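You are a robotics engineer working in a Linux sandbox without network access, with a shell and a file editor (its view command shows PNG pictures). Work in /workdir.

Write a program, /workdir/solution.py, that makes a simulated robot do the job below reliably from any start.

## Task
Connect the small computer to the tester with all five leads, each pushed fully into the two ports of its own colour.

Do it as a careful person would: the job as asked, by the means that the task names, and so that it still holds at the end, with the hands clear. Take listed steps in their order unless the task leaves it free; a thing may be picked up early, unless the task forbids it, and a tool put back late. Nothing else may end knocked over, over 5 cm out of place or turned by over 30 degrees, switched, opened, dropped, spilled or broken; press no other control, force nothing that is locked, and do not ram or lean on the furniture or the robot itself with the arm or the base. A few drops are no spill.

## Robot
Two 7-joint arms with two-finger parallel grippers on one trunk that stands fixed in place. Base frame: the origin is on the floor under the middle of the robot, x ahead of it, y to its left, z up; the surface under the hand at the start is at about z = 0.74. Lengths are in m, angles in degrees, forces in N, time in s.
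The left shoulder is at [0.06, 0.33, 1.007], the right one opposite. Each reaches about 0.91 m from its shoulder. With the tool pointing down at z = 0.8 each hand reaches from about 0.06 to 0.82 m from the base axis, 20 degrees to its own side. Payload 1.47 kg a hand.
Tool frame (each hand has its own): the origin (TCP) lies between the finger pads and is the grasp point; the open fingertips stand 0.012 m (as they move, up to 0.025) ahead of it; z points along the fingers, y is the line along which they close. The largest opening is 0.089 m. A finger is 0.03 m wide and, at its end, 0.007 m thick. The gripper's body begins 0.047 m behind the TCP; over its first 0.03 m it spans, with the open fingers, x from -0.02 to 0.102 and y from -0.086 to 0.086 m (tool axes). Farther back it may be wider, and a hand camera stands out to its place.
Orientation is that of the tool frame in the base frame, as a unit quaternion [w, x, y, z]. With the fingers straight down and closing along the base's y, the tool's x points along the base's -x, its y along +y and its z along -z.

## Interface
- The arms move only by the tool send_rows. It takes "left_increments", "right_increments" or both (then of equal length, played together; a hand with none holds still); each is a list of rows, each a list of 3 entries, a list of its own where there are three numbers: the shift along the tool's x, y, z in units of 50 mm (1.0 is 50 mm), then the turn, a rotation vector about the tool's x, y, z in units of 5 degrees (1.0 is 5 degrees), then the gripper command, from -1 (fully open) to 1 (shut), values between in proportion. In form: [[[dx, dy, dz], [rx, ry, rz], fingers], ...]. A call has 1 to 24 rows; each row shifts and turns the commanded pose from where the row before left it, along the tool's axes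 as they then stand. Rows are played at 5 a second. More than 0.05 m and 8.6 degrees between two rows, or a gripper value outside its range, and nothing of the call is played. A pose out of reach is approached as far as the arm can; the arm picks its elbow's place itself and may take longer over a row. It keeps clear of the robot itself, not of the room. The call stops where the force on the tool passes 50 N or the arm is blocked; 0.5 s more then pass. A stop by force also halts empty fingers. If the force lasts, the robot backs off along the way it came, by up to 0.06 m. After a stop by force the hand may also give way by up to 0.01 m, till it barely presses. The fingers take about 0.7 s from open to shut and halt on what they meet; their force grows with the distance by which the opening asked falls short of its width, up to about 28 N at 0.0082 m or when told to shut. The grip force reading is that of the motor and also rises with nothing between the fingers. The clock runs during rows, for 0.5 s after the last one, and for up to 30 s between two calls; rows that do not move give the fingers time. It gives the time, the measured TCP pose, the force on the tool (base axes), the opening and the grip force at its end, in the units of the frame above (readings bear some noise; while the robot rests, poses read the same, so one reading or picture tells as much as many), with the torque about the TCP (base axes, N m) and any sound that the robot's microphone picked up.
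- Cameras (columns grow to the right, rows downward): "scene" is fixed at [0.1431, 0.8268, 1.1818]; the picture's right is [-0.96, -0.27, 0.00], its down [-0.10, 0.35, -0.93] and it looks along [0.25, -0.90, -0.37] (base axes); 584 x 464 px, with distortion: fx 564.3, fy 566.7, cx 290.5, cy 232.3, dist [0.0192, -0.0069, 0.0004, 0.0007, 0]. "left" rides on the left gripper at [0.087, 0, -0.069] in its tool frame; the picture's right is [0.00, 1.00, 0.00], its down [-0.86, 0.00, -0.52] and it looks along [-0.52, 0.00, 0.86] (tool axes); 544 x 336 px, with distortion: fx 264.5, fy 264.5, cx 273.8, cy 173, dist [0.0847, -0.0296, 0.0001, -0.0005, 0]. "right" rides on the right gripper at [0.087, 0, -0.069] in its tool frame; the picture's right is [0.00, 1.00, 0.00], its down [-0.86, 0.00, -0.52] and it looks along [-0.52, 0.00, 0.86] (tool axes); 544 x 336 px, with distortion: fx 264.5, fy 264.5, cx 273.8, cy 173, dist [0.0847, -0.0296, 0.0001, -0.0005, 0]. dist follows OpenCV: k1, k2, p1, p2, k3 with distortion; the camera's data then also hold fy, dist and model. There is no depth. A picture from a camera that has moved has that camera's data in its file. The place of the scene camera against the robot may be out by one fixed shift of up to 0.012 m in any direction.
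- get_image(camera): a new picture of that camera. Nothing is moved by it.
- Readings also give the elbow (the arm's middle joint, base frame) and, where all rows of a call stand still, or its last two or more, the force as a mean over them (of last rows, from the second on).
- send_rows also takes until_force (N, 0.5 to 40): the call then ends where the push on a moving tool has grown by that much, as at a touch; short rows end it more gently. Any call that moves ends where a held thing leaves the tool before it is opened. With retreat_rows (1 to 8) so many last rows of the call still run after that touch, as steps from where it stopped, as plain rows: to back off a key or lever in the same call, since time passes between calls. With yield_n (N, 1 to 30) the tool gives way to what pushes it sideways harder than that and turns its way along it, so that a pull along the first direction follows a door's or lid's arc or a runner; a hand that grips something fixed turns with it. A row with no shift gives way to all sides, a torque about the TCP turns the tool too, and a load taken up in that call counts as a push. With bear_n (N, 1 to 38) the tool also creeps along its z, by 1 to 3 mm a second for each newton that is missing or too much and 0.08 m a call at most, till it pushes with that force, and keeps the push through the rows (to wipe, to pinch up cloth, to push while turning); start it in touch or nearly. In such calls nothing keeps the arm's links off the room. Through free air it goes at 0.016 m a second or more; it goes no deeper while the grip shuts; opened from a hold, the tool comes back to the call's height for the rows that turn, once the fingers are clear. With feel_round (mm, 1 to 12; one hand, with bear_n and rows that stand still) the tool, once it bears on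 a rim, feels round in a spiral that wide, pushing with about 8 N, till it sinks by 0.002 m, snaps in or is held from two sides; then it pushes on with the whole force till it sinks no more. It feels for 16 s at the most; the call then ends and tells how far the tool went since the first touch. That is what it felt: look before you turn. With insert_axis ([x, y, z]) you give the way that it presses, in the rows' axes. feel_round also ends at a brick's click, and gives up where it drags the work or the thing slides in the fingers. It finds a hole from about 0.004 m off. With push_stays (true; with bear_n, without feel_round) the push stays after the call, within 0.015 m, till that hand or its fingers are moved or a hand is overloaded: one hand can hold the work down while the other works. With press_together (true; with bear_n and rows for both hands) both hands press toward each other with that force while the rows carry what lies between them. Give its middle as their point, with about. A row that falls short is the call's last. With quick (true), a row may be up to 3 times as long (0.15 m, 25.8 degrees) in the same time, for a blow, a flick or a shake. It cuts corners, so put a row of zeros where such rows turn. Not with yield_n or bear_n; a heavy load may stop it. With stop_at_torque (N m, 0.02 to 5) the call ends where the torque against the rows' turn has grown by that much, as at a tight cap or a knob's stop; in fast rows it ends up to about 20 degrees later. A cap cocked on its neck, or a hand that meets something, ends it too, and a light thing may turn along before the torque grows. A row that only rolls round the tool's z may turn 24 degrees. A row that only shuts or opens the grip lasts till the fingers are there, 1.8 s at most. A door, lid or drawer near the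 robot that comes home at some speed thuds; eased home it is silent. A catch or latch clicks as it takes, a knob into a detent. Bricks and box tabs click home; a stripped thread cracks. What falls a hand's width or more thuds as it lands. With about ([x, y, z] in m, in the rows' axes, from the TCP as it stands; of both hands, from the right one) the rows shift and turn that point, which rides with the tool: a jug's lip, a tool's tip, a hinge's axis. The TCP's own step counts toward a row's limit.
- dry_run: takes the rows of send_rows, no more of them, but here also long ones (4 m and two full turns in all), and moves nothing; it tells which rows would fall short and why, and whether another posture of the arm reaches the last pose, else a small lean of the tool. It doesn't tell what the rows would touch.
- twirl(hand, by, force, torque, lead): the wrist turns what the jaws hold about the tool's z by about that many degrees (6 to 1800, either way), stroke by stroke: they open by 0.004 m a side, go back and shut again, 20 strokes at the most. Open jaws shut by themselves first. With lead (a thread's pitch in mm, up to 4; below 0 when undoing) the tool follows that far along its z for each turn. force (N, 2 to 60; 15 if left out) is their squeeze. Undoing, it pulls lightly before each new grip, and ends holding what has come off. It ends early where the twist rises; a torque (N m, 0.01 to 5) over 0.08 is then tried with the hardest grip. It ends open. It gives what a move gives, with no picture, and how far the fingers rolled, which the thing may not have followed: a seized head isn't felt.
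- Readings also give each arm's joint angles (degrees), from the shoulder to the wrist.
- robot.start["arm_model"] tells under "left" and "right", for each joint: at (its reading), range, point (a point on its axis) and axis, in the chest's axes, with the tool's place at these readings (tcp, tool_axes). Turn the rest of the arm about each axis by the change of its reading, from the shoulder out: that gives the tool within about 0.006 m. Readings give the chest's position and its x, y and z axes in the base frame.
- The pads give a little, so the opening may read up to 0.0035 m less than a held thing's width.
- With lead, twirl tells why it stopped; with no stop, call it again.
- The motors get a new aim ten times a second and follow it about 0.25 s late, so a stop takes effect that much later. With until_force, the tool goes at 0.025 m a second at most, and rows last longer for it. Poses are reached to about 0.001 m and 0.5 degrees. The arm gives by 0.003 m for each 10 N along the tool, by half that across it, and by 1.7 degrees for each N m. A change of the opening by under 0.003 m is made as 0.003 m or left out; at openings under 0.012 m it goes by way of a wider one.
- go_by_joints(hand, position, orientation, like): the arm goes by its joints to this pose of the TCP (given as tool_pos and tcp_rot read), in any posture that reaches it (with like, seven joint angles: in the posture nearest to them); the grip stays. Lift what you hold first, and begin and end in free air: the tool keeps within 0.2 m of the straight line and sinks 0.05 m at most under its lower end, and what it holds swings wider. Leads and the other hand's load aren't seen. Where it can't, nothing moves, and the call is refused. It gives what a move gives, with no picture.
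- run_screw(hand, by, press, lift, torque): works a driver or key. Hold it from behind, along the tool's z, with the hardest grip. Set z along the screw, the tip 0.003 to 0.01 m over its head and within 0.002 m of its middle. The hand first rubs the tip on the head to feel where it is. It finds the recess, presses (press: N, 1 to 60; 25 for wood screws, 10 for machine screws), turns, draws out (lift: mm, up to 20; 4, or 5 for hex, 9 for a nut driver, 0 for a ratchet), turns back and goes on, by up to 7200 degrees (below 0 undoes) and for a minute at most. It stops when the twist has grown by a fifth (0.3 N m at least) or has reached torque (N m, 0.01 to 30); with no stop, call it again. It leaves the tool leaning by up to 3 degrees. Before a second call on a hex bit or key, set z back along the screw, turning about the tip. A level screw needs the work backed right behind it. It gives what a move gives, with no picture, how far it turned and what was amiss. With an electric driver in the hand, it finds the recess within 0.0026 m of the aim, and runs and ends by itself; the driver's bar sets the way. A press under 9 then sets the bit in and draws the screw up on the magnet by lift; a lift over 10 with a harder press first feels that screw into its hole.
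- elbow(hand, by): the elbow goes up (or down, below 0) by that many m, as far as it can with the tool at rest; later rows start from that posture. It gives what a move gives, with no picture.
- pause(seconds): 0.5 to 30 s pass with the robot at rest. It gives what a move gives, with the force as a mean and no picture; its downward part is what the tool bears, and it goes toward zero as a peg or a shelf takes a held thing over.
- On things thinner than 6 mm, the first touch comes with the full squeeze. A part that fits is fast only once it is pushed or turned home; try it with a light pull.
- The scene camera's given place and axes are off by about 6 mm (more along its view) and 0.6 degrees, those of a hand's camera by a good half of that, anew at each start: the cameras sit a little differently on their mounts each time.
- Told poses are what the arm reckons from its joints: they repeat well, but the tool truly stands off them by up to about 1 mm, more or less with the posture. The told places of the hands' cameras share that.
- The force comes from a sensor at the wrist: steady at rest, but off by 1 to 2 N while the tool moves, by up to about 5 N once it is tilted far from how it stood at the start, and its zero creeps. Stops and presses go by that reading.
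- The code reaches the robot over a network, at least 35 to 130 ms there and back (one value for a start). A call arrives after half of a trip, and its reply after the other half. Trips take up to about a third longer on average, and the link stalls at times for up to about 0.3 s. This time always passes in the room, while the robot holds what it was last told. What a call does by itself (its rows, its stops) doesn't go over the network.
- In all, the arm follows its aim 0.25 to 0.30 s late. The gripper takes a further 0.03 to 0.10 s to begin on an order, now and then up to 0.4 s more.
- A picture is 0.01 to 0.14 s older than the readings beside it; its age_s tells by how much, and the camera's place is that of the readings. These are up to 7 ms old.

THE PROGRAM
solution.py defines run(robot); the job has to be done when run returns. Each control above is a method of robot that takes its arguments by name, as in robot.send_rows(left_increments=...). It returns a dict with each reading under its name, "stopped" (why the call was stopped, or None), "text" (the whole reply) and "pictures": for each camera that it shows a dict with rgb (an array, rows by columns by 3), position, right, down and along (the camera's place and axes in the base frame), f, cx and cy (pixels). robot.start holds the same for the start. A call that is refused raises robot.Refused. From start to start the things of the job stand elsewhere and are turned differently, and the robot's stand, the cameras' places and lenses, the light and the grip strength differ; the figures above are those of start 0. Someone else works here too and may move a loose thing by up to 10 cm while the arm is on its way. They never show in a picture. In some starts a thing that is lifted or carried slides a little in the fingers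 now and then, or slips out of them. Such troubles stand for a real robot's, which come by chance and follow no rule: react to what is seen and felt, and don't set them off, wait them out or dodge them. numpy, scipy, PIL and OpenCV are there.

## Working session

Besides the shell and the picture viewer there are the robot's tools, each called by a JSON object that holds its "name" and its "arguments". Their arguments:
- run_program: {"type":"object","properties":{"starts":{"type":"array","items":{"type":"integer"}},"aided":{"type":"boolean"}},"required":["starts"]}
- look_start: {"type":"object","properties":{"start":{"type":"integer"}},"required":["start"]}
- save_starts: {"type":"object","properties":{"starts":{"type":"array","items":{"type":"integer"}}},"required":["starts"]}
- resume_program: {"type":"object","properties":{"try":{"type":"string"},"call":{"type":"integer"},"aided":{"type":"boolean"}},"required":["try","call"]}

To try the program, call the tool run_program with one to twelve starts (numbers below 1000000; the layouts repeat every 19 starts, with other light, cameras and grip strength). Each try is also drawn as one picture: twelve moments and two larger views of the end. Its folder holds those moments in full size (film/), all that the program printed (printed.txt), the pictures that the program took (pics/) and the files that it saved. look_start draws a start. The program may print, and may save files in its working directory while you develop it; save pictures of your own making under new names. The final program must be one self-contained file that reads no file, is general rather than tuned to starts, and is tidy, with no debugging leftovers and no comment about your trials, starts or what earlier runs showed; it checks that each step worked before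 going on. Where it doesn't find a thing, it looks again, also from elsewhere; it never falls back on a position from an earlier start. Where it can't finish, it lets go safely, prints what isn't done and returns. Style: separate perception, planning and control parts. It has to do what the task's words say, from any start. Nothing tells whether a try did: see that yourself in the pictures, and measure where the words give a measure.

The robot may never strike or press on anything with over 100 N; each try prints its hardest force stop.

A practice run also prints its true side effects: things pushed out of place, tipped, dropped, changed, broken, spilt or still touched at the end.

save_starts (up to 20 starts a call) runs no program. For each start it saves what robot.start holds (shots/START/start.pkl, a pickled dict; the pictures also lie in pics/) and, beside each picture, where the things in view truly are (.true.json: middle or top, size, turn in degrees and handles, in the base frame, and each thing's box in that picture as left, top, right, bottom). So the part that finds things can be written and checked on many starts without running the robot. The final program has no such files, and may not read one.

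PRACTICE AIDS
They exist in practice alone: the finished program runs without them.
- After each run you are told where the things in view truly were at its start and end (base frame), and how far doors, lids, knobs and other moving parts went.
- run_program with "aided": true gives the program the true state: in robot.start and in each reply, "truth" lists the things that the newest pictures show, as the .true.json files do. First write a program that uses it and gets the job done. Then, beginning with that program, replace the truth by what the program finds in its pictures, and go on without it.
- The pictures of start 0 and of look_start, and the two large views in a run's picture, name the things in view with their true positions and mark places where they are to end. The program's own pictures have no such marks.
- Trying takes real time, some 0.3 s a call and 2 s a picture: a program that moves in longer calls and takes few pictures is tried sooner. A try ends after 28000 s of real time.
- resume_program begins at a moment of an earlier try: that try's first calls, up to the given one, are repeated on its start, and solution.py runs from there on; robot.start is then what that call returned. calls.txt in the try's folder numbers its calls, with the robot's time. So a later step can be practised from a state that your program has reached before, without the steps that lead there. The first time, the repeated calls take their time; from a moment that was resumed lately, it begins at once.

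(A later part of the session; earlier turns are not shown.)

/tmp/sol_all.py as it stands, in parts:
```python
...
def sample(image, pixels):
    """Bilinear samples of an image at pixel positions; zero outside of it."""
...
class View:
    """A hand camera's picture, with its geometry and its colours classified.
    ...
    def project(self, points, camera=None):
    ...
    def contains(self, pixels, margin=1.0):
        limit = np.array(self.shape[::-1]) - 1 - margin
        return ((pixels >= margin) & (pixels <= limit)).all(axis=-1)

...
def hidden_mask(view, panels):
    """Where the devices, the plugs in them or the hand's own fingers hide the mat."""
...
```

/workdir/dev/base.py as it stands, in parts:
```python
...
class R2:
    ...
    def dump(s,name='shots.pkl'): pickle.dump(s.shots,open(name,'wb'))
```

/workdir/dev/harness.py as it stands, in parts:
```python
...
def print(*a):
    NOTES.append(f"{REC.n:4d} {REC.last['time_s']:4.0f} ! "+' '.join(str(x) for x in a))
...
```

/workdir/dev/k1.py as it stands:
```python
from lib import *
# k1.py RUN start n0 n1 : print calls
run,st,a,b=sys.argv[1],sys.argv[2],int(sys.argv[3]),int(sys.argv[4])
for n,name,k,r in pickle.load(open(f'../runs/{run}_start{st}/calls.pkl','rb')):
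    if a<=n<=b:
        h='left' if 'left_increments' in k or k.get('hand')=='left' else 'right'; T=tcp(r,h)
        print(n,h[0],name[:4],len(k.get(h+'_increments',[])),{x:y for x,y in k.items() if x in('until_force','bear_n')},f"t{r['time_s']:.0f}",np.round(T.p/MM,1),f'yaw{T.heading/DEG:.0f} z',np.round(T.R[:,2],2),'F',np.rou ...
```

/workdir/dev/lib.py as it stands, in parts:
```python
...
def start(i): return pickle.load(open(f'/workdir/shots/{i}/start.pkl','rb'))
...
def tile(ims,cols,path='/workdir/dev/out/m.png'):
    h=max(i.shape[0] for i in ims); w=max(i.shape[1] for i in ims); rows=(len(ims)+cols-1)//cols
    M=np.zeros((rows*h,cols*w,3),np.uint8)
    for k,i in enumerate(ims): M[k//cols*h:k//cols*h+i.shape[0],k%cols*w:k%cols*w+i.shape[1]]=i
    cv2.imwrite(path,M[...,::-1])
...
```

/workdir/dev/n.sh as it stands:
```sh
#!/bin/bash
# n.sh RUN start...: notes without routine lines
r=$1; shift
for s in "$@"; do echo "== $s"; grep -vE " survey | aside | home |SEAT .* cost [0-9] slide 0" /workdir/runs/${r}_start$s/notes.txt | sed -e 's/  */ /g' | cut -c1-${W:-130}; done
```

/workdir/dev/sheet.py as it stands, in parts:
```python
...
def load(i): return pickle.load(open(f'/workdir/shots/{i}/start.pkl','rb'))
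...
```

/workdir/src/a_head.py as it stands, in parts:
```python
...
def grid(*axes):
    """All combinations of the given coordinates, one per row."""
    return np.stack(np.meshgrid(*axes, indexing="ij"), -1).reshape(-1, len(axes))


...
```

View /workdir/dev/out/m.png

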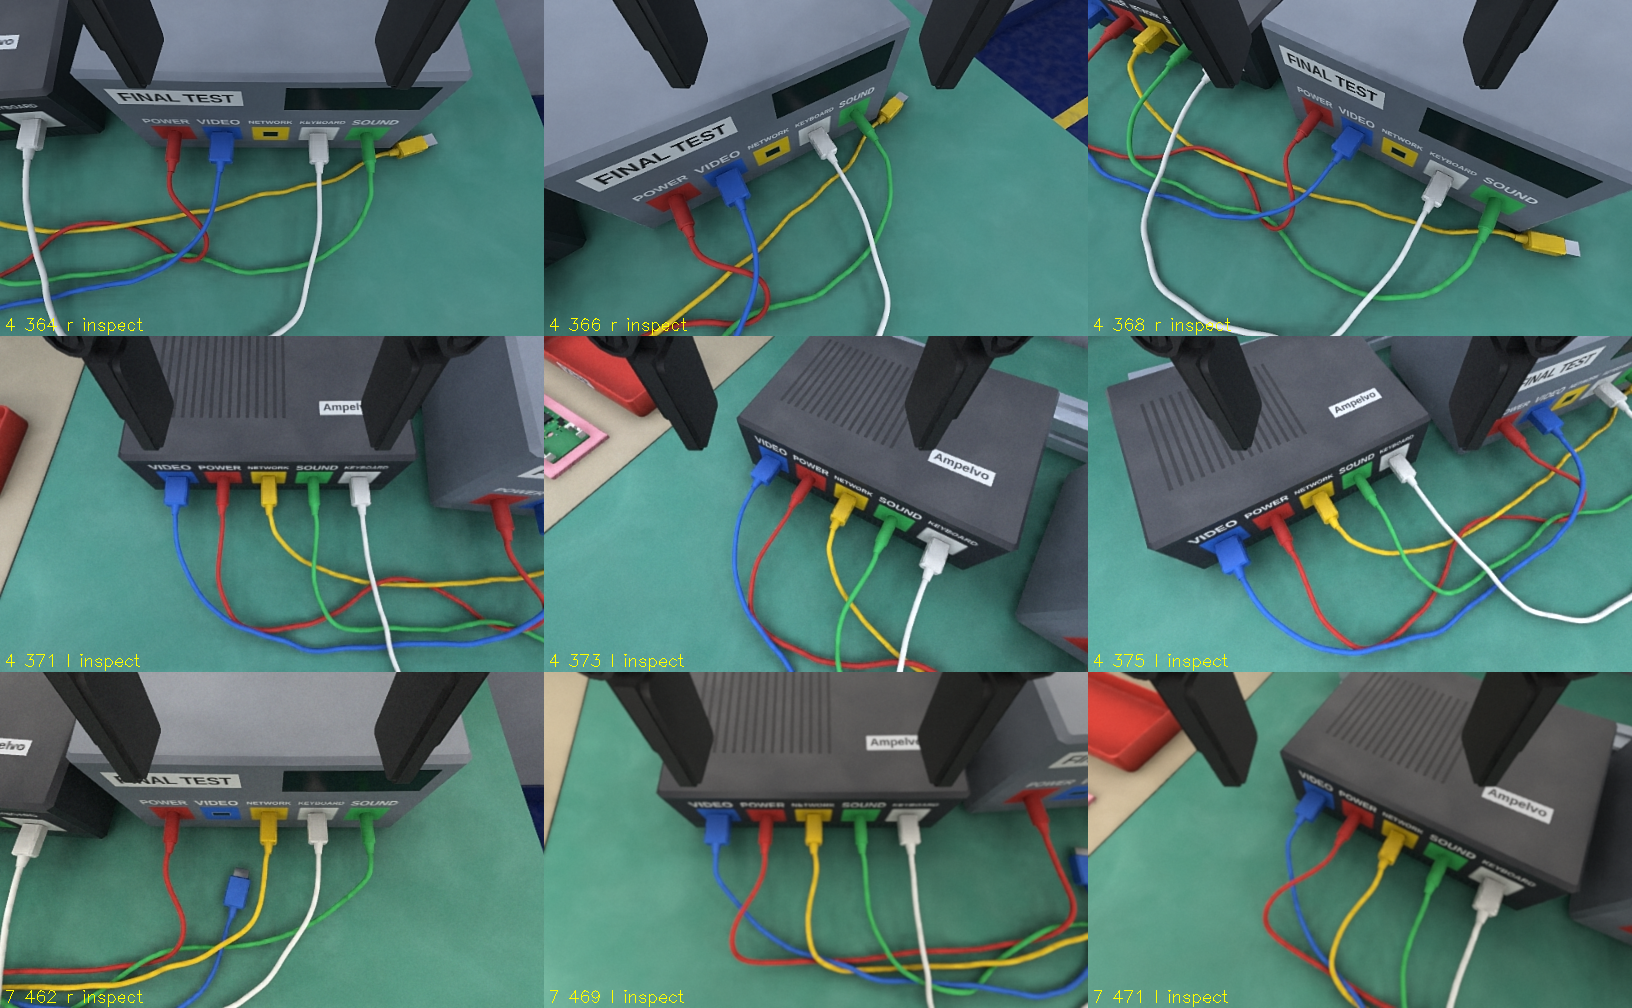

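{"name": "run_program", "arguments": {"starts": [0,1,4,11,13,2]}}

```text
start 0: the program ran to its end; ended at 1051 s after 610 calls; force stops 3, the hardest at 50 N; side effects: none; picture: runs/013_start0/film.png
truly, at the start (base frame, m): white keyboard lead middle [0.323, -0.102, 0.742]; white keyboard plug middle [0.306, 0.157, 0.745], turned 4.0 degrees; white keyboard plug middle [0.341, -0.361, 0.745], turned -176.0 degrees; blue video lead middle [0.371, 0.077, 0.742]; blue video plug middle [0.369, 0.325, 0.745], turned 1.0 degrees; blue video plug middle [0.374, -0.17, 0.745], turned -180.0 degrees; red power lead middle [0.44, -0.112, 0.742]; red power plug middle [0.405, 0.141, 0.746], turned 1.0 degrees; red power plug middle [0.478, -0.367, 0.746], turned -173.0 degrees; yellow network lead middle [0.419, 0.082, 0.744]; yellow network plug middle [0.406, 0.331, 0.747], turned 4.0 degrees; yellow network plug middle [0.439, -0.163, 0.747], turned -166.0 degrees; green sound lead middle [0.544, -0.089, 0.742]; green sound plug middle [0.49, 0.167, 0.745], turned 12.0 degrees; green sound plug middle [0.6, -0.345, 0.745], turned -168.0 degrees; tester middle [0.618, -0.155, 0.8], turned -96.0 degrees
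truly, at the end (base frame, m): white keyboard lead middle [0.386, -0.074, 0.76]; white keyboard plug middle [0.524, 0.029, 0.78], turned -86.0 degrees; white keyboard plug middle [0.504, -0.171, 0.781], turned -102.0 degrees; blue video lead middle [0.409, 0.065, 0.759]; blue video plug middle [0.518, 0.202, 0.78], turned -87.0 degrees; blue video plug middle [0.522, -0.087, 0.781], turned -102.0 degrees; red power lead middle [0.414, 0.014, 0.754]; red power plug middle [0.52, 0.159, 0.78], turned -88.0 degrees; red power plug middle [0.485, -0.034, 0.748], turned -70.0 degrees; yellow network lead middle [0.413, 0.03, 0.757]; yellow network plug middle [0.523, 0.116, 0.78], turned -89.0 degrees; yellow network plug middle [0.515, -0.13, 0.781], turned -102.0 degrees; green sound lead middle [0.481, -0.105, 0.752]; green sound plug middle [0.524, 0.073, 0.78], turned -88.0 degrees; green sound plug middle [0.473, -0.323, 0.747], turned 155.0 degrees; scrap tray middle [0.55, 0.532, 0.754], turned -90.0 degrees
21 setbacks;  610 1050 ! END 1050.5 [[], ['green', 'red']]

start 1: the program did not end by itself; ended at 23993 s after 29566 calls; force stops 0; side effects: none; picture: runs/013_start1/film.png
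truly, at the start (base frame, m): white keyboard lead middle [0.233, -0.022, 0.742]; white keyboard plug middle [0.228, 0.237, 0.745], turned 1.0 degrees; white keyboard plug middle [0.239, -0.281, 0.745], turned -179.0 degrees; blue video lead middle [0.37, -0.106, 0.743]; blue video plug middle [0.238, 0.091, 0.747], turned 62.0 degrees; blue video plug middle [0.441, -0.342, 0.745], turned -165.0 degrees; red power lead middle [0.323, -0.062, 0.743]; red power plug middle [0.306, 0.196, 0.746], turned -1.0 degrees; red power plug middle [0.343, -0.32, 0.746], turned -179.0 degrees; yellow network lead middle [0.322, 0.04, 0.744]; yellow network plug middle [0.33, 0.289, 0.747], turned -1.0 degrees; yellow network plug middle [0.325, -0.209, 0.747], turned 179.0 degrees; green sound lead middle [0.432, -0.124, 0.742]; green sound plug middle [0.375, 0.132, 0.745], turned 13.0 degrees; green sound plug middle [0.491, -0.379, 0.747], turned -168.0 degrees; tester middle [0.574, -0.21, 0.8], turned -93.0 degrees
truly, at the end (base frame, m): white keyboard lead middle [0.345, -0.106, 0.758]; white keyboard plug middle [0.46, 0.002, 0.78], turned -94.0 degrees; white keyboard plug middle [0.473, -0.248, 0.78], turned -93.0 degrees; blue video lead middle [0.375, 0.001, 0.758]; blue video plug middle [0.47, 0.172, 0.78], turned -89.0 degrees; blue video plug middle [0.477, -0.162, 0.78], turned -94.0 degrees; red power lead middle [0.352, 0.004, 0.756]; red power plug middle [0.468, 0.13, 0.78], turned -94.0 degrees; red power plug middle [0.48, -0.119, 0.78], turned -93.0 degrees; yellow network lead middle [0.372, -0.038, 0.757]; yellow network plug middle [0.467, 0.087, 0.78], turned -94.0 degrees; yellow network plug middle [0.477, -0.205, 0.78], turned -93.0 degrees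; green sound lead middle [0.408, -0.14, 0.747]; green sound plug middle [0.465, 0.044, 0.78], turned -94.0 degrees; green sound plug middle [0.447, -0.366, 0.748], turned 139.0 degrees; new board middle [0.375, 0.485, 0.759], turned -90.0 degrees

start 4: the program ran to its end; ended at 1011 s after 618 calls; force stops 0; side effects: none; picture: runs/013_start4/film.png
truly, at the start (base frame, m): white keyboard lead middle [0.382, -0.153, 0.742]; white keyboard plug middle [0.365, 0.106, 0.745], turned 4.0 degrees; white keyboard plug middle [0.399, -0.412, 0.745], turned -176.0 degrees; blue video lead middle [0.431, 0.012, 0.742]; blue video plug middle [0.448, 0.258, 0.745], turned -4.0 degrees; blue video plug middle [0.413, -0.235, 0.745], turned 176.0 degrees; red power lead middle [0.504, -0.176, 0.744]; red power plug middle [0.554, 0.076, 0.746], turned -18.0 degrees; red power plug middle [0.495, -0.434, 0.746], turned 174.0 degrees; yellow network lead middle [0.516, -0.142, 0.743]; yellow network plug middle [0.476, 0.104, 0.747], turned 12.0 degrees; yellow network plug middle [0.579, -0.383, 0.747], turned -163.0 degrees; green sound lead middle [0.51, -0.084, 0.744]; green sound plug middle [0.54, 0.175, 0.745], turned -4.0 degrees; green sound plug middle [0.51, -0.34, 0.746], turned -164.0 degrees; tester middle [0.658, -0.2, 0.8], turned -92.0 degrees
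truly, at the end (base frame, m): white keyboard lead middle [0.447, -0.153, 0.76]; white keyboard plug middle [0.593, -0.053, 0.78], turned -63.0 degrees; white keyboard plug middle [0.56, -0.251, 0.78], turned -90.0 degrees; blue video lead middle [0.425, -0.046, 0.756]; blue video plug middle [0.515, 0.1, 0.78], turned -63.0 degrees; blue video plug middle [0.56, -0.165, 0.78], turned -90.0 degrees; red power lead middle [0.489, 0.023, 0.77]; red power plug middle [0.508, 0.19, 0.746], turned 147.0 degrees; red power plug middle [0.534, 0.061, 0.78], turned -60.0 degrees; yellow network lead middle [0.457, -0.224, 0.75]; yellow network plug middle [0.467, -0.03, 0.748], turned -21.0 degrees; yellow network plug middle [0.495, -0.265, 0.748], turned -35.0 degrees; green sound lead middle [0.459, -0.164, 0.76]; green sound plug middle [0.576, -0.013, 0.78], turned -63.0 degrees; green sound plug middle [0.562, -0.294, 0.78], turned -90.0 degrees; tester middle [0.659, -0.208, 0.8], turned -90.0 degrees
16 setbacks;  618 1011 ! END 1010.9 [[], ['red', 'yellow']]

start 11: the program ran to its end; ended at 971 s after 617 calls; force stops 0; side effects: none; picture: runs/013_start11/film.png
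truly, at the start (base frame, m): white keyboard lead middle [0.269, -0.126, 0.742]; white keyboard plug middle [0.241, 0.131, 0.745], turned 14.0 degrees; blue video lead middle [0.321, -0.126, 0.742]; blue video plug middle [0.328, 0.12, 0.745], turned 1.0 degrees; blue video plug middle [0.317, -0.374, 0.745], turned 178.0 degrees; red power lead middle [0.328, 0.041, 0.744]; red power plug middle [0.25, 0.284, 0.746], turned 13.0 degrees; red power plug middle [0.365, -0.21, 0.746], turned 178.0 degrees; yellow network lead middle [0.403, -0.008, 0.743]; yellow network plug middle [0.402, 0.242, 0.747], turned 0.0 degrees; yellow network plug middle [0.405, -0.257, 0.747], turned -180.0 degrees; green sound lead middle [0.445, -0.01, 0.742]; green sound plug middle [0.447, 0.252, 0.745], turned 0.0 degrees; green sound plug middle [0.445, -0.272, 0.745], turned 180.0 degrees; tester middle [0.573, -0.219, 0.8], turned -88.0 degrees; small computer middle [0.566, 0.07, 0.779], turned -88.0 degrees
truly, at the end (base frame, m): white keyboard lead middle [0.348, -0.137, 0.758]; white keyboard plug middle [0.47, -0.019, 0.78], turned -88.0 degrees; white keyboard plug middle [0.475, -0.265, 0.78], turned -88.0 degrees; blue video lead middle [0.369, -0.016, 0.76]; blue video plug middle [0.463, 0.152, 0.78], turned -88.0 degrees; blue video plug middle [0.472, -0.179, 0.78], turned -89.0 degrees; red power lead middle [0.366, -0.046, 0.756]; red power plug middle [0.465, 0.109, 0.78], turned -87.0 degrees; red power plug middle [0.471, -0.136, 0.78], turned -87.0 degrees; yellow network lead middle [0.344, -0.095, 0.752]; yellow network plug middle [0.469, 0.067, 0.78], turned -87.0 degrees; yellow network plug middle [0.339, -0.287, 0.75], turned -98.0 degrees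; green sound lead middle [0.378, -0.134, 0.755]; green sound plug middle [0.471, 0.024, 0.78], turned -88.0 degrees; green sound plug middle [0.479, -0.308, 0.78], turned -88.0 degrees; new board middle [0.375, 0.485, 0.759], turned -90.0 degrees
10 setbacks;  617  971 ! END 970.7 [[], ['yellow']]

start 13: the program ran to its end; ended at 1216 s after 714 calls; force stops 0; side effects: none; picture: runs/013_start13/film.png
truly, at the start (base frame, m): white keyboard lead middle [0.304, 0.095, 0.742]; white keyboard plug middle [0.285, 0.354, 0.745], turned 4.0 degrees; white keyboard plug middle [0.324, -0.164, 0.745], turned -176.0 degrees; blue video lead middle [0.396, 0.066, 0.743]; blue video plug middle [0.409, 0.313, 0.745], turned -4.0 degrees; blue video plug middle [0.397, -0.182, 0.747], turned -177.0 degrees; red power lead middle [0.381, -0.022, 0.743]; red power plug middle [0.383, 0.231, 0.746], turned -13.0 degrees; red power plug middle [0.387, -0.278, 0.746], turned -180.0 degrees; yellow network lead middle [0.506, -0.115, 0.743]; yellow network plug middle [0.475, 0.133, 0.747], turned 5.0 degrees; yellow network plug middle [0.551, -0.36, 0.747], turned -168.0 degrees; green sound lead middle [0.447, -0.031, 0.742]; green sound plug middle [0.457, 0.231, 0.745], turned -2.0 degrees; green sound plug middle [0.439, -0.293, 0.745], turned 178.0 degrees; small computer middle [0.637, 0.123, 0.779], turned -90.0 degrees
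truly, at the end (base frame, m): white keyboard lead middle [0.395, -0.052, 0.765]; white keyboard plug middle [0.537, 0.038, 0.78], turned -92.0 degrees; white keyboard plug middle [0.503, -0.182, 0.78], turned -99.0 degrees; blue video lead middle [0.423, 0.069, 0.757]; blue video plug middle [0.539, 0.21, 0.78], turned -90.0 degrees; blue video plug middle [0.517, -0.098, 0.78], turned -99.0 degrees; red power lead middle [0.404, 0.058, 0.757]; red power plug middle [0.538, 0.167, 0.78], turned -90.0 degrees; red power plug middle [0.524, -0.055, 0.78], turned -99.0 degrees; yellow network lead middle [0.432, -0.067, 0.766]; yellow network plug middle [0.432, 0.117, 0.756], turned -106.0 degrees; yellow network plug middle [0.512, -0.14, 0.78], turned 81.0 degrees; green sound lead middle [0.435, -0.051, 0.756]; green sound plug middle [0.54, 0.081, 0.78], turned -90.0 degrees; green sound plug middle [0.499, -0.225, 0.78], turned -100.0 degrees; new board middle [0.425, 0.535, 0.759], turned -90.0 degrees
20 setbacks;  714 1216 ! END 1215.6 [['yellow'], []]

start 2: the program ran to its end; ended at 663 s after 407 calls; force stops 0; side effects: none; picture: runs/013_start2/film.png
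truly, at the start (base frame, m): white keyboard lead middle [0.248, -0.119, 0.742]; white keyboard plug middle [0.236, 0.141, 0.745], turned 3.0 degrees; white keyboard plug middle [0.26, -0.378, 0.745], turned -177.0 degrees; blue video lead middle [0.321, -0.107, 0.742]; blue video plug middle [0.322, 0.141, 0.745], turned 0.0 degrees; blue video plug middle [0.321, -0.354, 0.745], turned 180.0 degrees; red power lead middle [0.41, 0.011, 0.744]; red power plug middle [0.385, 0.264, 0.746], turned 10.0 degrees; red power plug middle [0.411, -0.236, 0.746], turned -164.0 degrees; yellow network lead middle [0.411, -0.068, 0.743]; yellow network plug middle [0.41, 0.179, 0.748], turned -3.0 degrees; yellow network plug middle [0.393, -0.314, 0.747], turned 171.0 degrees; green sound lead middle [0.433, -0.082, 0.742]; green sound plug middle [0.443, 0.18, 0.745], turned -2.0 degrees; green sound plug middle [0.425, -0.344, 0.745], turned 178.0 degrees; tester middle [0.575, -0.203, 0.8], turned -92.0 degrees
truly, at the end (base frame, m): white keyboard lead middle [0.344, -0.114, 0.758]; white keyboard plug middle [0.465, 0.001, 0.78], turned -90.0 degrees; white keyboard plug middle [0.474, -0.242, 0.78], turned -92.0 degrees; blue video lead middle [0.37, 0.008, 0.759]; blue video plug middle [0.464, 0.173, 0.78], turned -89.0 degrees; blue video plug middle [0.477, -0.156, 0.78], turned -92.0 degrees; red power lead middle [0.362, 0.026, 0.755]; red power plug middle [0.465, 0.13, 0.78], turned -90.0 degrees; red power plug middle [0.479, -0.113, 0.78], turned -92.0 degrees; yellow network lead middle [0.371, -0.064, 0.759]; yellow network plug middle [0.467, 0.087, 0.78], turned -89.0 degrees; yellow network plug middle [0.478, -0.199, 0.78], turned -92.0 degrees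; green sound lead middle [0.391, -0.104, 0.755]; green sound plug middle [0.467, 0.044, 0.78], turned 90.0 degrees; green sound plug middle [0.475, -0.285, 0.78], turned -92.0 degrees; scrap tray middle [0.5, 0.482, 0.754], turned -90.0 degrees
0 setbacks;  407  663 ! END 662.9 [[], []]
```

```bash
cd /workdir/runs; ls 013_start1 | head; du -sh 013_start1; sed -n '380,440p' 013_start1/calls.txt | cut -c1-150 | tail -32; tail -3 013_start1/calls.txt | cut -c1-200
```

```text
calls.txt
film
film.png
pics
printed.txt
solution.py
27M	013_start1
409 649.1 s send_rows
410 649.2 s get_image
411 651.5 s send_rows
412 651.6 s get_image
413 657.5 s send_rows
414 658.3 s send_rows
415 659.5 s send_rows
416 660.7 s send_rows
417 661.8 s go_by_joints
418 667.0 s send_rows
419 667.1 s get_image
420 669.3 s send_rows
421 669.3 s get_image
422 675.0 s send_rows
423 675.9 s send_rows
424 677.0 s send_rows
425 678.2 s send_rows
426 679.2 s go_by_joints
427 684.4 s send_rows
428 684.5 s get_image
429 686.6 s send_rows
430 686.7 s get_image
431 692.8 s send_rows
432 694.9 s send_rows
433 696.1 s send_rows
434 698.2 s send_rows
435 700.6 s send_rows
436 701.8 s send_rows
437 703.6 s send_rows
438 710.0 s go_by_joints
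439 713.6 s send_rows
440 714.4 s send_rows
29564 23991.3 s send_rows
29565 23992.1 s send_rows
29566 23992.9 s send_rows
```

```bash
cd /workdir/runs; sed -n '441,475p' 013_start1/calls.txt | awk '{printf "%s:%s:%s ",$1,$2,substr($4,1,4)}'; echo; grep -c go_by 013_start1/calls.txt; grep go_by 013_start1/calls.txt | head -12 | tr '\n' ' '; grep get_image 013_start1/calls.txt | tail -1; ls 013_start1/film 013_start1/pics | tail -5; cat 013_start1/printed.txt | head -5; cd ../dev; python - <<'E'
from lib import *
s=start(0)
for j in s['arm_model']['right']['joints'] if 'joints' in s['arm_model']['right'] else s['arm_model']['right'].items(): print(j)
E
./n.sh 013 0 | sed -e 's/the right arm fell short (stopped in/STOP/' | cut -c1-100 | tail -62
```

```text
441:714.5:get_ 442:715.6:send 443:716.8:send 444:717.6:send 445:717.7:get_ 446:718.8:send 447:720.0:send 448:720.8:send 449:722.0:send 450:722.8:send 451:724.0:send 452:724.8:send 453:726.0:send 454:726.8:send 455:728.0:send 456:728.8:send 457:730.0:send 458:730.8:send 459:732.0:send 460:732.8:send 461:734.0:send 462:734.8:send 463:735.6:send 464:736.4:send 465:737.2:send 466:738.0:send 467:738.8:send 468:739.6:send 469:740.4:send 470:741.2:send 471:742.0:send 472:742.8:send 473:743.6:send 474:744.4:send 475:745.1:send 
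10
239 366.2 s go_by_joints 250 388.5 s go_by_joints 271 423.7 s go_by_joints 302 474.4 s go_by_joints 390 610.6 s go_by_joints 399 626.5 s go_by_joints 408 643.9 s go_by_joints 417 661.8 s go_by_joints 426 679.2 s go_by_joints 438 710.0 s go_by_joints 445 717.7 s get_image
477_right.png
489_right.json
489_right.png
493_right.json
493_right.png
('at', [81.76, -26.95, -49.29, 122.17, -20.61, 77.01, -139.48])
('range', [[-175.0, 175.0], [-116.0, 118.0], [-175.0, 175.0], [-3.0, 181.0], [-175.0, 175.0], [-95.0, 178.0], [-175.0, 175.0]])
('point', [[0.06, -0.33, 0.0], [0.06, -0.33, 0.0], [0.041, -0.4614, 0.2612], [0.0847, -0.4369, 0.2767], [0.3684, -0.23, 0.2705], [0.3684, -0.23, 0.2705], [0.4261, -0.1805, 0.1735]])
('axis', [[0.0, 0.0, 1.0], [-0.9897, 0.1433, 0.0], [-0.065, -0.4486, 0.8914], [-0.5486, 0.7622, 0.3436], [0.7402, 0.6339, -0.2244], [-0.6504, 0.7596, 0.0006], [0.0, 0.0007, -1.0]])
('slides', [False, False, False, False, False, False, False])
('tcp', [0.4261, -0.1804, 0.0237])
('tool_axes', [[-1.0, -0.0008, 0.0], [-0.0008, 1.0, 0.0007], [0.0, 0.0007, -1.0]])
 36 64 l snag 7 [ 0.1 0.8 -0.7] [456.73 151.73 765.07]
 36 64 ! the left arm fell short (stopped in row 6 (left hand): the force on the tool changed by as 
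 196 309 r MOVE red pinch cost 67 slide 0 at [ 468. -259.] -85
 199 316 r short 2.0
 200 317 r pinch w 3.5
 208 329 r MOVE green pinch cost 66 slide 0 at [ 598. -337.] -78
 213 341 r pinch w 10.5
 214 344 r snag 7 [-0.5 2.3 -2.7] [ 595.87 -343.14 786.99]
 214 344 ! STOP row 4 (right hand): the force on the tool changed by as much as was asked; the com
 222 357 r MOVE green pinch cost 66 slide 0 at [ 595. -338.] -81
 227 368 r pinch w 10.8
 228 374 r snag 13 [ 3.6 3.4 -3.4] [ 520.33 -334.25 789.76]
 228 374 ! STOP row 11 (right hand): the force on the tool changed by as much as was asked; the co
 236 387 r MOVE green pinch cost 66 slide 0 at [ 509. -322.] -101
 241 400 r pinch w 10.5
 242 403 r snag 19 [ 3.4 3.8 -3.4] [ 468.97 -324.58 791.08]
 242 403 ! STOP row 8 (right hand): the force on the tool changed by as much as was asked; the com
 254 423 ! STOP row 3 (right hand): the force on the tool passed its limit at 50 N (the readings a
 263 436 r SEAT red square cost 21 slide 12 at [ 449. -222.] -78
 265 438 ! STOP row 3 (right hand): the force on the tool passed its limit at 50 N (the readings a
 270 445 r MOVE red pinch cost 40 slide 0 at [ 449. -221.] -78
 272 449 ! STOP row 2 (right hand): the force on the tool passed its limit at 50 N (the readings a
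 277 455 r MOVE red rake cost 70 slide 81 at [ 449. -220.] -78
 281 464 r snag 7 [-0.6 -0.2 -0.3] [ 446.25 -219.82 766.99]
 281 464 ! STOP row 3 (right hand): the force on the tool changed by as much as was asked; the com
 294 489 r panel unseen
 296 493 r panel unseen
 311 510 r STUCK [-10. 2.2 -0.6] [-23. -2. 3.]
 312 513 ! the right arm fell short (out of reach)
 319 525 r MOVE red rake cost 71 slide 64 at [490. -54.] -15
 322 534 r short 3.1
 332 557 r SEAT red square cost 33 slide 36 at [466. 5.] 46
 337 565 r snag 13 [7.5 6.9 2.9] [464.55 3.05 772.39]
 337 565 ! the right arm fell short (out of reach)
 342 575 r MOVE red rake cost 76 slide 64 at [508. -75.] -33
 351 594 r MOVE red pinch cost 70 slide 0 at [ 493. -126.] -53
 354 602 r short 2.1
 355 604 r pinch w 2.7
 371 636 r panel moved [-8.04 14.73 0. -5.09]
 386 654 r STUCK [-4.1 0.7 3.4] [-19. -3. 5.]
 387 657 ! the right arm fell short (out of reach)
 424 723 r STUCK [-2.8 0.7 5.5] [-22. -2. 1.]
 425 726 ! the right arm fell short (out of reach)
 524 877 r MOVE green pinch cost 60 slide 0 at [ 478. -316.] -120
 525 883 ! the right arm fell short (out of reach)
 532 894 r MOVE green rake cost 90 slide 80 at [ 478. -315.] -121
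 534 902 ! the right arm fell short (out of reach)
 541 913 r MOVE green pinch cost 66 slide 0 at [ 477. -316.] -120
 542 919 ! the right arm fell short (out of reach)
 549 931 r MOVE green rake cost 93 slide 80 at [ 477. -315.] -121
 551 939 ! the right arm fell short (out of reach)
 558 950 r MOVE green pinch cost 60 slide 0 at [ 478. -315.] -120
 559 955 ! the right arm fell short (out of reach)
 566 966 r MOVE green rake cost 102 slide 64 at [ 478. -315.] -121
 568 973 ! the right arm fell short (out of reach)
 575 984 r MOVE green pinch cost 66 slide 0 at [ 477. -316.] -120
 576 990 ! the right arm fell short (out of reach)
 583 1000 r MOVE green rake cost 93 slide 80 at [ 478. -316.] -120
 585 1007 ! the right arm fell short (out of reach)
 592 1018 r MOVE green rake cost 93 slide 82 at [ 478. -316.] -120
 594 1026 ! the right arm fell short (out of reach)
 610 1050 ! END 1050.5 [[], ['green', 'red']]
```

View /workdir/runs/013_start1/film.png

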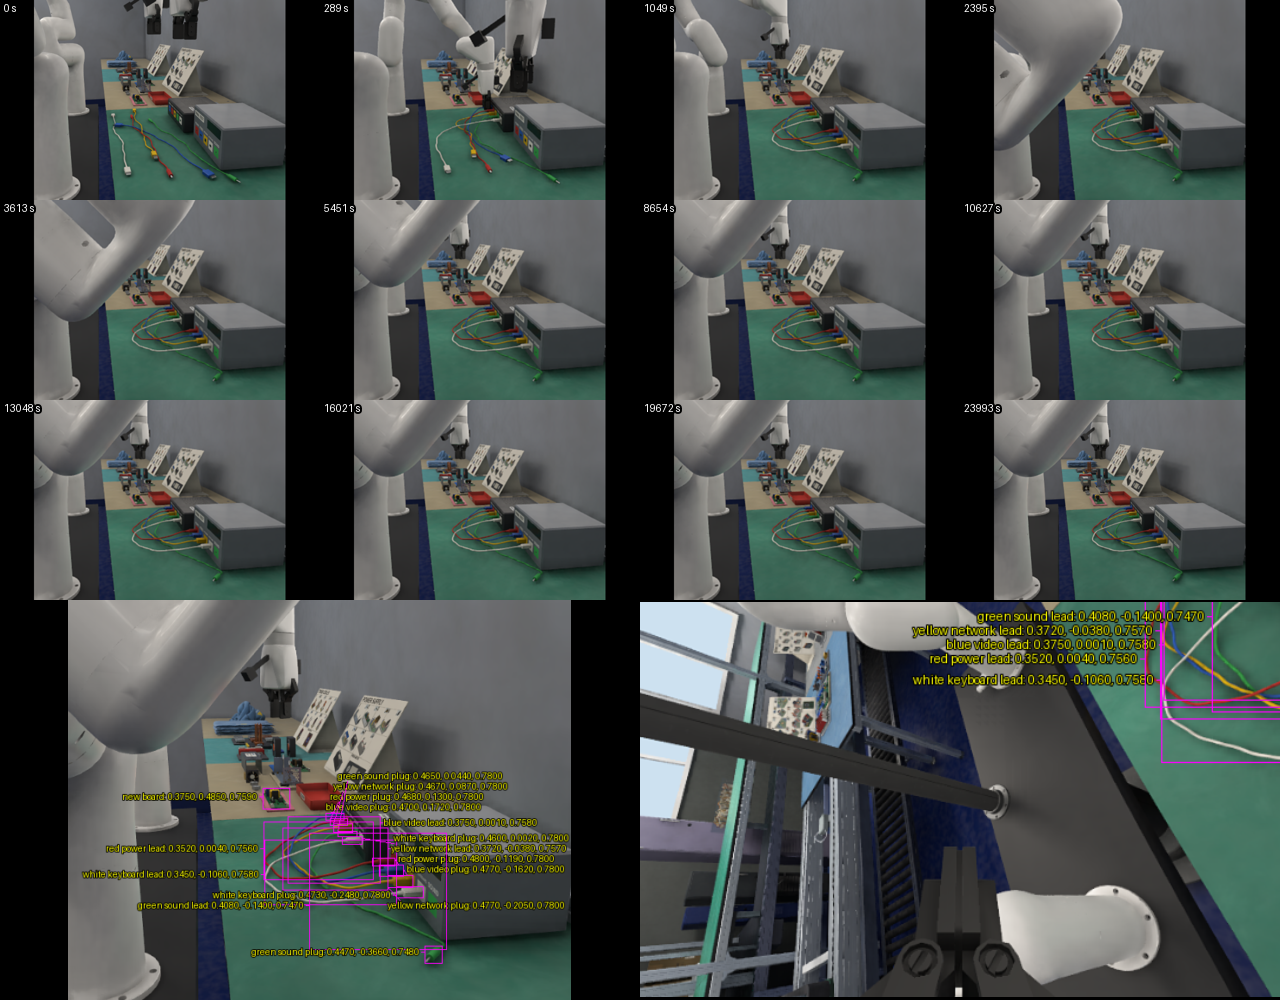

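```bash
cd /workdir/dev; cat > n.sh <<'E'
#!/bin/bash
# n.sh RUN start...: notes without routine lines
r=$1; shift
for s in "$@"; do echo "== $s"; grep -vE " survey | aside | home |SEAT .* cost [0-9] slide 0|pinch w|changed by as much|short [0-4]\." /workdir/runs/${r}_start$s/notes.txt | sed -E 's/ +/ /g; s/^ ?([0-9]+) [0-9]+ /\1 /; s/the (left|right) arm fell short//; s/cost |slide 0 |at //g; s/([0-9])\.[0-9]*/\1/g; s/\[ /[/g' | cut -c1-${W:-80} | tr '\n' ';' ; echo; done
E
./n.sh 013 4 11 13
```

```text
== 4
20 l MOVE green rake 71 slide 63 [540 166] 87;33 l MOVE yellow pinch 63 [473 96] 101;51 l MOVE red rake 71 slide 64 [546 68] 64;66 l MOVE red pinch 49 [476 91] 77;149 l SEAT yellow square 135 slide 24 [391 161] 99;188 ! the red plug is not where it was seen;202 l SEAT red square 332 [416 4] -67;272 r MOVE yellow square 0 [488 -152] -61;283 ! ['heard: pop'];291 ! ['heard: thud'];293 ! the yellow plug is not where it was seen;300 !  (out of reach);302 !  (out of reach);317 r MOVE green square 5 [452 -229] 51;322 r snag 7 [0 0 -0] [437 -307 792];322 !  (out of reach);345 r panel moved [1 -11 0 1 ];395 r STUCK [-6 0 1] [-23 -1 4];396 !  (out of reach);414 ! the fingers do not hold the yellow plug squarely (13 mm);425 r MOVE yellow pinch 49 [506 -204] -10;428 r short 8;428 ! something is in the way the yellow plug;437 r MOVE yellow rake 71 slide 64 [507 -203] -12;440 r short 10;440 ! something is in the way the yellow plug;449 r MOVE yellow pinch 58 [509 -201] -6;452 r short 7;452 ! something is in the way the yellow plug;468 ! the fingers do not hold the yellow plug squarely (13 mm);479 r MOVE yellow rake 71 slide 64 [510 -201] -8;501 ! the fingers do not hold the yellow plug squarely (13 mm);514 r SEAT yellow square 21 slide 12 [486 -266] -23;520 ! the fingers do not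 hold the yellow plug squarely (13 mm);529 r SEAT yellow square 27 slide 24 [488 -264] -29;535 ! the fingers do not hold the yellow plug squarely (13 mm);587 r panel unseen;618 ! END 1010 [[], ['red', 'yellow']];
== 11
20 l MOVE blue square 27 slide 24 [329 115] 91;189 r MOVE green rake 70 slide 80 [436 -256] -92;193 r snag 7 [0 0 0] [420 -255 765];202 r MOVE green square 39 slide 48 [411 -253] -112;215 r MOVE yellow rake 73 slide 85 [428 -207] -116;226 r MOVE red pinch 49 [358 -207] -66;238 r MOVE yellow pinch 60 [398 -168] -149;256 r MOVE blue pinch 71 [317 -265] -87;274 r MOVE blue pinch 59 [290 -219] -87;356 ! the fingers do not hold the yellow plug squarely (13 mm);365 r SEAT yellow square 24 slide 18 [337 -303] -143;371 ! the fingers do not hold the yellow plug squarely (13 mm);378 r MOVE yellow pinch 40 [337 -303] -143;419 r STUCK [-7 0 3] [-23 0 5];420 !  (out of reach);434 ! the fingers do not hold the yellow plug squarely (19 mm);443 r SEAT yellow square 21 slide 12 [421 -240] 3;449 ! the fingers do not hold the yellow plug squarely (19 mm);456 r MOVE yellow pinch 40 [419 -242] 3;475 ! the fingers do not hold the yellow plug squarely (19 mm);484 r SEAT yellow square 24 slide 18 [332 -281] 2;490 ! the fingers do not hold the yellow plug squarely (19 mm);499 r SEAT yellow square 30 slide 30 [333 -284] -5;505 ! the fingers do not hold the yellow plug squarely (19 mm);533 r STUCK [-8 -0 -0] [-24 1 4];534 !  (out of reach);617 ! END 970 [[], ['yellow']];
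== 13
91 l SEAT yellow square 24 slide 18 [476 124] 95;97 l snag 7 [0 -4 -1] [475 111 845];110 l SEAT yellow square 24 slide 18 [475 121] 93;117 l snag 13 [1 -6 -1] [459 107 846];126 l SEAT yellow square 24 slide 18 [463 118] 76;132 l snag 19 [1 -5 -1] [444 103 848 ];141 l SEAT yellow square 26 slide 18 [453 112] 51;147 l snag 25 [5 -18 -4] [425 115 847];147 !  (out of reach);156 l SEAT yellow square 30 slide 30 [425 124] 26;162 l snag 31 [5 -18 -4] [424 114 847];162 !  (out of reach);171 l SEAT yellow square 30 slide 30 [426 121] 18;177 l snag 31 [4 -16 -3] [424 115 848];177 !  (out of reach);190 l SEAT yellow square 27 slide 24 [428 120] 16;196 l snag 31 [4 -16 -3] [422 114 847];196 !  (out of reach);209 l SEAT yellow square 30 slide 30 [427 121] 18;215 l snag 31 [4 -15 -3] [424 115 848];215 !  (out of reach);224 l SEAT yellow square 27 slide 24 [430 121] 16;230 l snag 31 [5 -17 -3] [423 115 849];230 !  (out of reach);243 l SEAT yellow square 30 slide 30 [427 120] 17;249 l snag 31 [4 -17 -3] [424 115 848];249 !  (out of reach);262 l SEAT yellow square 27 slide 24 [427 121] 19;268 l snag 31 [4 -18 -3] [423 114 845];268 !  (out of reach);281 l SEAT yellow square 30 slide 30 [421 123] 25;287 l snag 31 [5 -18 -3] [422 114 847];287 !  (out of reach);363 r MOVE blue pinch 47 [395 -165] -87;379 r MOVE yellow rake 78 slide 85 [521 -330] -91;394 r MOVE yellow pinch 66 [484 -315] -140;399 r snag 7 [-0 0 0] [475 -322 789 ];412 r MOVE yellow pinch 60 [469 -324] -115;414 !  (out of reach);434 r panel unseen;436 r panel unseen;450 r STUCK [-10 1 -0] [-25 -1 2];451 !  (out of reach);462 r SEAT red square 167 [475 -72] 3;466 r short 6;466 ! something is in the way the red plug;471 r MOVE red pinch 52 [474 -71] 2;491 r panel unseen;493 r panel moved [-7 17 0 -5];517 r MOVE white square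 0 [322 -152] -73;529 r MOVE green pinch 40 [441 -285] -95;571 r MOVE yellow pinch 66 [472 -325] -105;577 r snag 13 [3 3 -4 ] [464 -332 787 ];586 !  (out of reach);588 !  (out of reach);595 r MOVE yellow pinch 66 [465 -325] -102;601 ! the lead slipped out of the fingers;683 r panel unseen;714 ! END 1215 [['yellow'], []];
```

```bash
cd /workdir/dev; cat > v2.py <<'E'
from lib import *
# v2.py run start side(l/r) n0 n1 [max]: top-down crops of the first survey view of each step
run,st,h,a,b=sys.argv[1],sys.argv[2],sys.argv[3],int(sys.argv[4]),int(sys.argv[5]); mx=int(sys.argv[6]) if len(sys.argv)>6 else 8
L=pickle.load(open(f'../runs/{run}_start{st}/log.pkl','rb')); S=[e for e in L if e['tag']=='state'][0]; L=[e for e in L if 'picture' in e]
groups=[]
for e,prev in zip(L[1:],L):
    if e['tag']=='over' and e['cam'][0]==h and a<=e['n']<=b:
        if prev['tag']=='over' and e['n']-prev['n']<=3 and groups: groups[-1].append(e)
        else: groups.append([e])
ims=[]; x0=max(p[0][0] for p in S['panels'])+0.04; yc=S['panels'][h=='r'][0][1]+(0.06 if h=='l' else -0.06); c=0.0012
for g in groups[:mx]:
    G=grid(np.arange(x0,x0-0.33,-c),np.arange(yc+0.235,yc-0.235,-c),[0.744]); n=len(np.arange(x0,x0-0.33,-c)); G=G.reshape(n,-1,3)
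    out=np.zeros(G.shape,np.float32); best=np.full(G.shape[:2],1e8)
    for e in g:
        v=View(e['picture'],S['mounts'][h=='r'],0.0); q=v.project(G); hid=hidden_mask(v,[])
        d=np.linalg.norm(q-v.centre,axis=-1)+1e9*(~v.contains(q,2))+1e4*(sample(hid.astype(np.float32),q)>0)
        k=d<best; out[k]=sample(np.asarray(e['picture']['rgb'],np.float32),q)[k]; best[k]=d[k]
    im=np.clip(out*1.15,0,255).astype(np.uint8); cv2.putText(im,f"{st}:{g[0]['n']}",(4,im.shape[0]-6),0,.55,(255,255,0),1); ims.append(im)
import os
if os.environ.get('KEEP'): ims=pickle.load(open('/tmp/ims.pkl','rb'))+ims
pickle.dump(ims,open('/tmp/ims.pkl','wb')); tile(ims,4); print(len(ims))
E
python v2.py 013 4 l 10 200 8; KEEP=1 python v2.py 013 4 r 260 330 4; KEEP=1 python v2.py 013 11 r 180 400 8; python k1.py 013 4 279 292 25 | sed -e 's/z \[[^]]*\]//; s/T \[[^]]*\]//' | tr -s ' '
```

```text
8
12
20
279 r send 1 {} t456 [ 346.5 -221.6 767.4] yaw-61 F [ 0.5 -0.4 0.1] w22.2 
280 r send 3 {} t458 [ 345. -220. 797.2] yaw-61 F [ 0.7 -0.4 -0.5] w22.6 
281 r send 11 {} t460 [ 436.6 -258.9 939.5] yaw-90 F [ 0.5 0.5 -0.7] w14.4 
283 r send 6 {} t463 [ 428.1 -478.3 940.5] yaw-90 F [0.6 0.4 0.2] w14.4 
285 r send 11 {} t466 [443. -38.5 940.4] yaw-90 F [ 0.3 -0.4 -0.1] w14.4 
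287 r send 9 {} t470 [ 330.1 -354.1 939.7] yaw-90 F [ 0.4 -0.3 -0.2] w14.4 
289 r send 6 {} t472 [ 541.1 -403.9 938.8] yaw-90 F [ 0.6 -0.8 -0.4] w14.4 
291 r send 24 {} t479 [466.2 -70.6 913. ] yaw97 F [ 0.4 -0.5 0. ] w22.2 
292 r send 4 {} t480 [462.4 -56.7 841.6] yaw90 F [ 0.4 -0.1 -0.2] w22.2 
```

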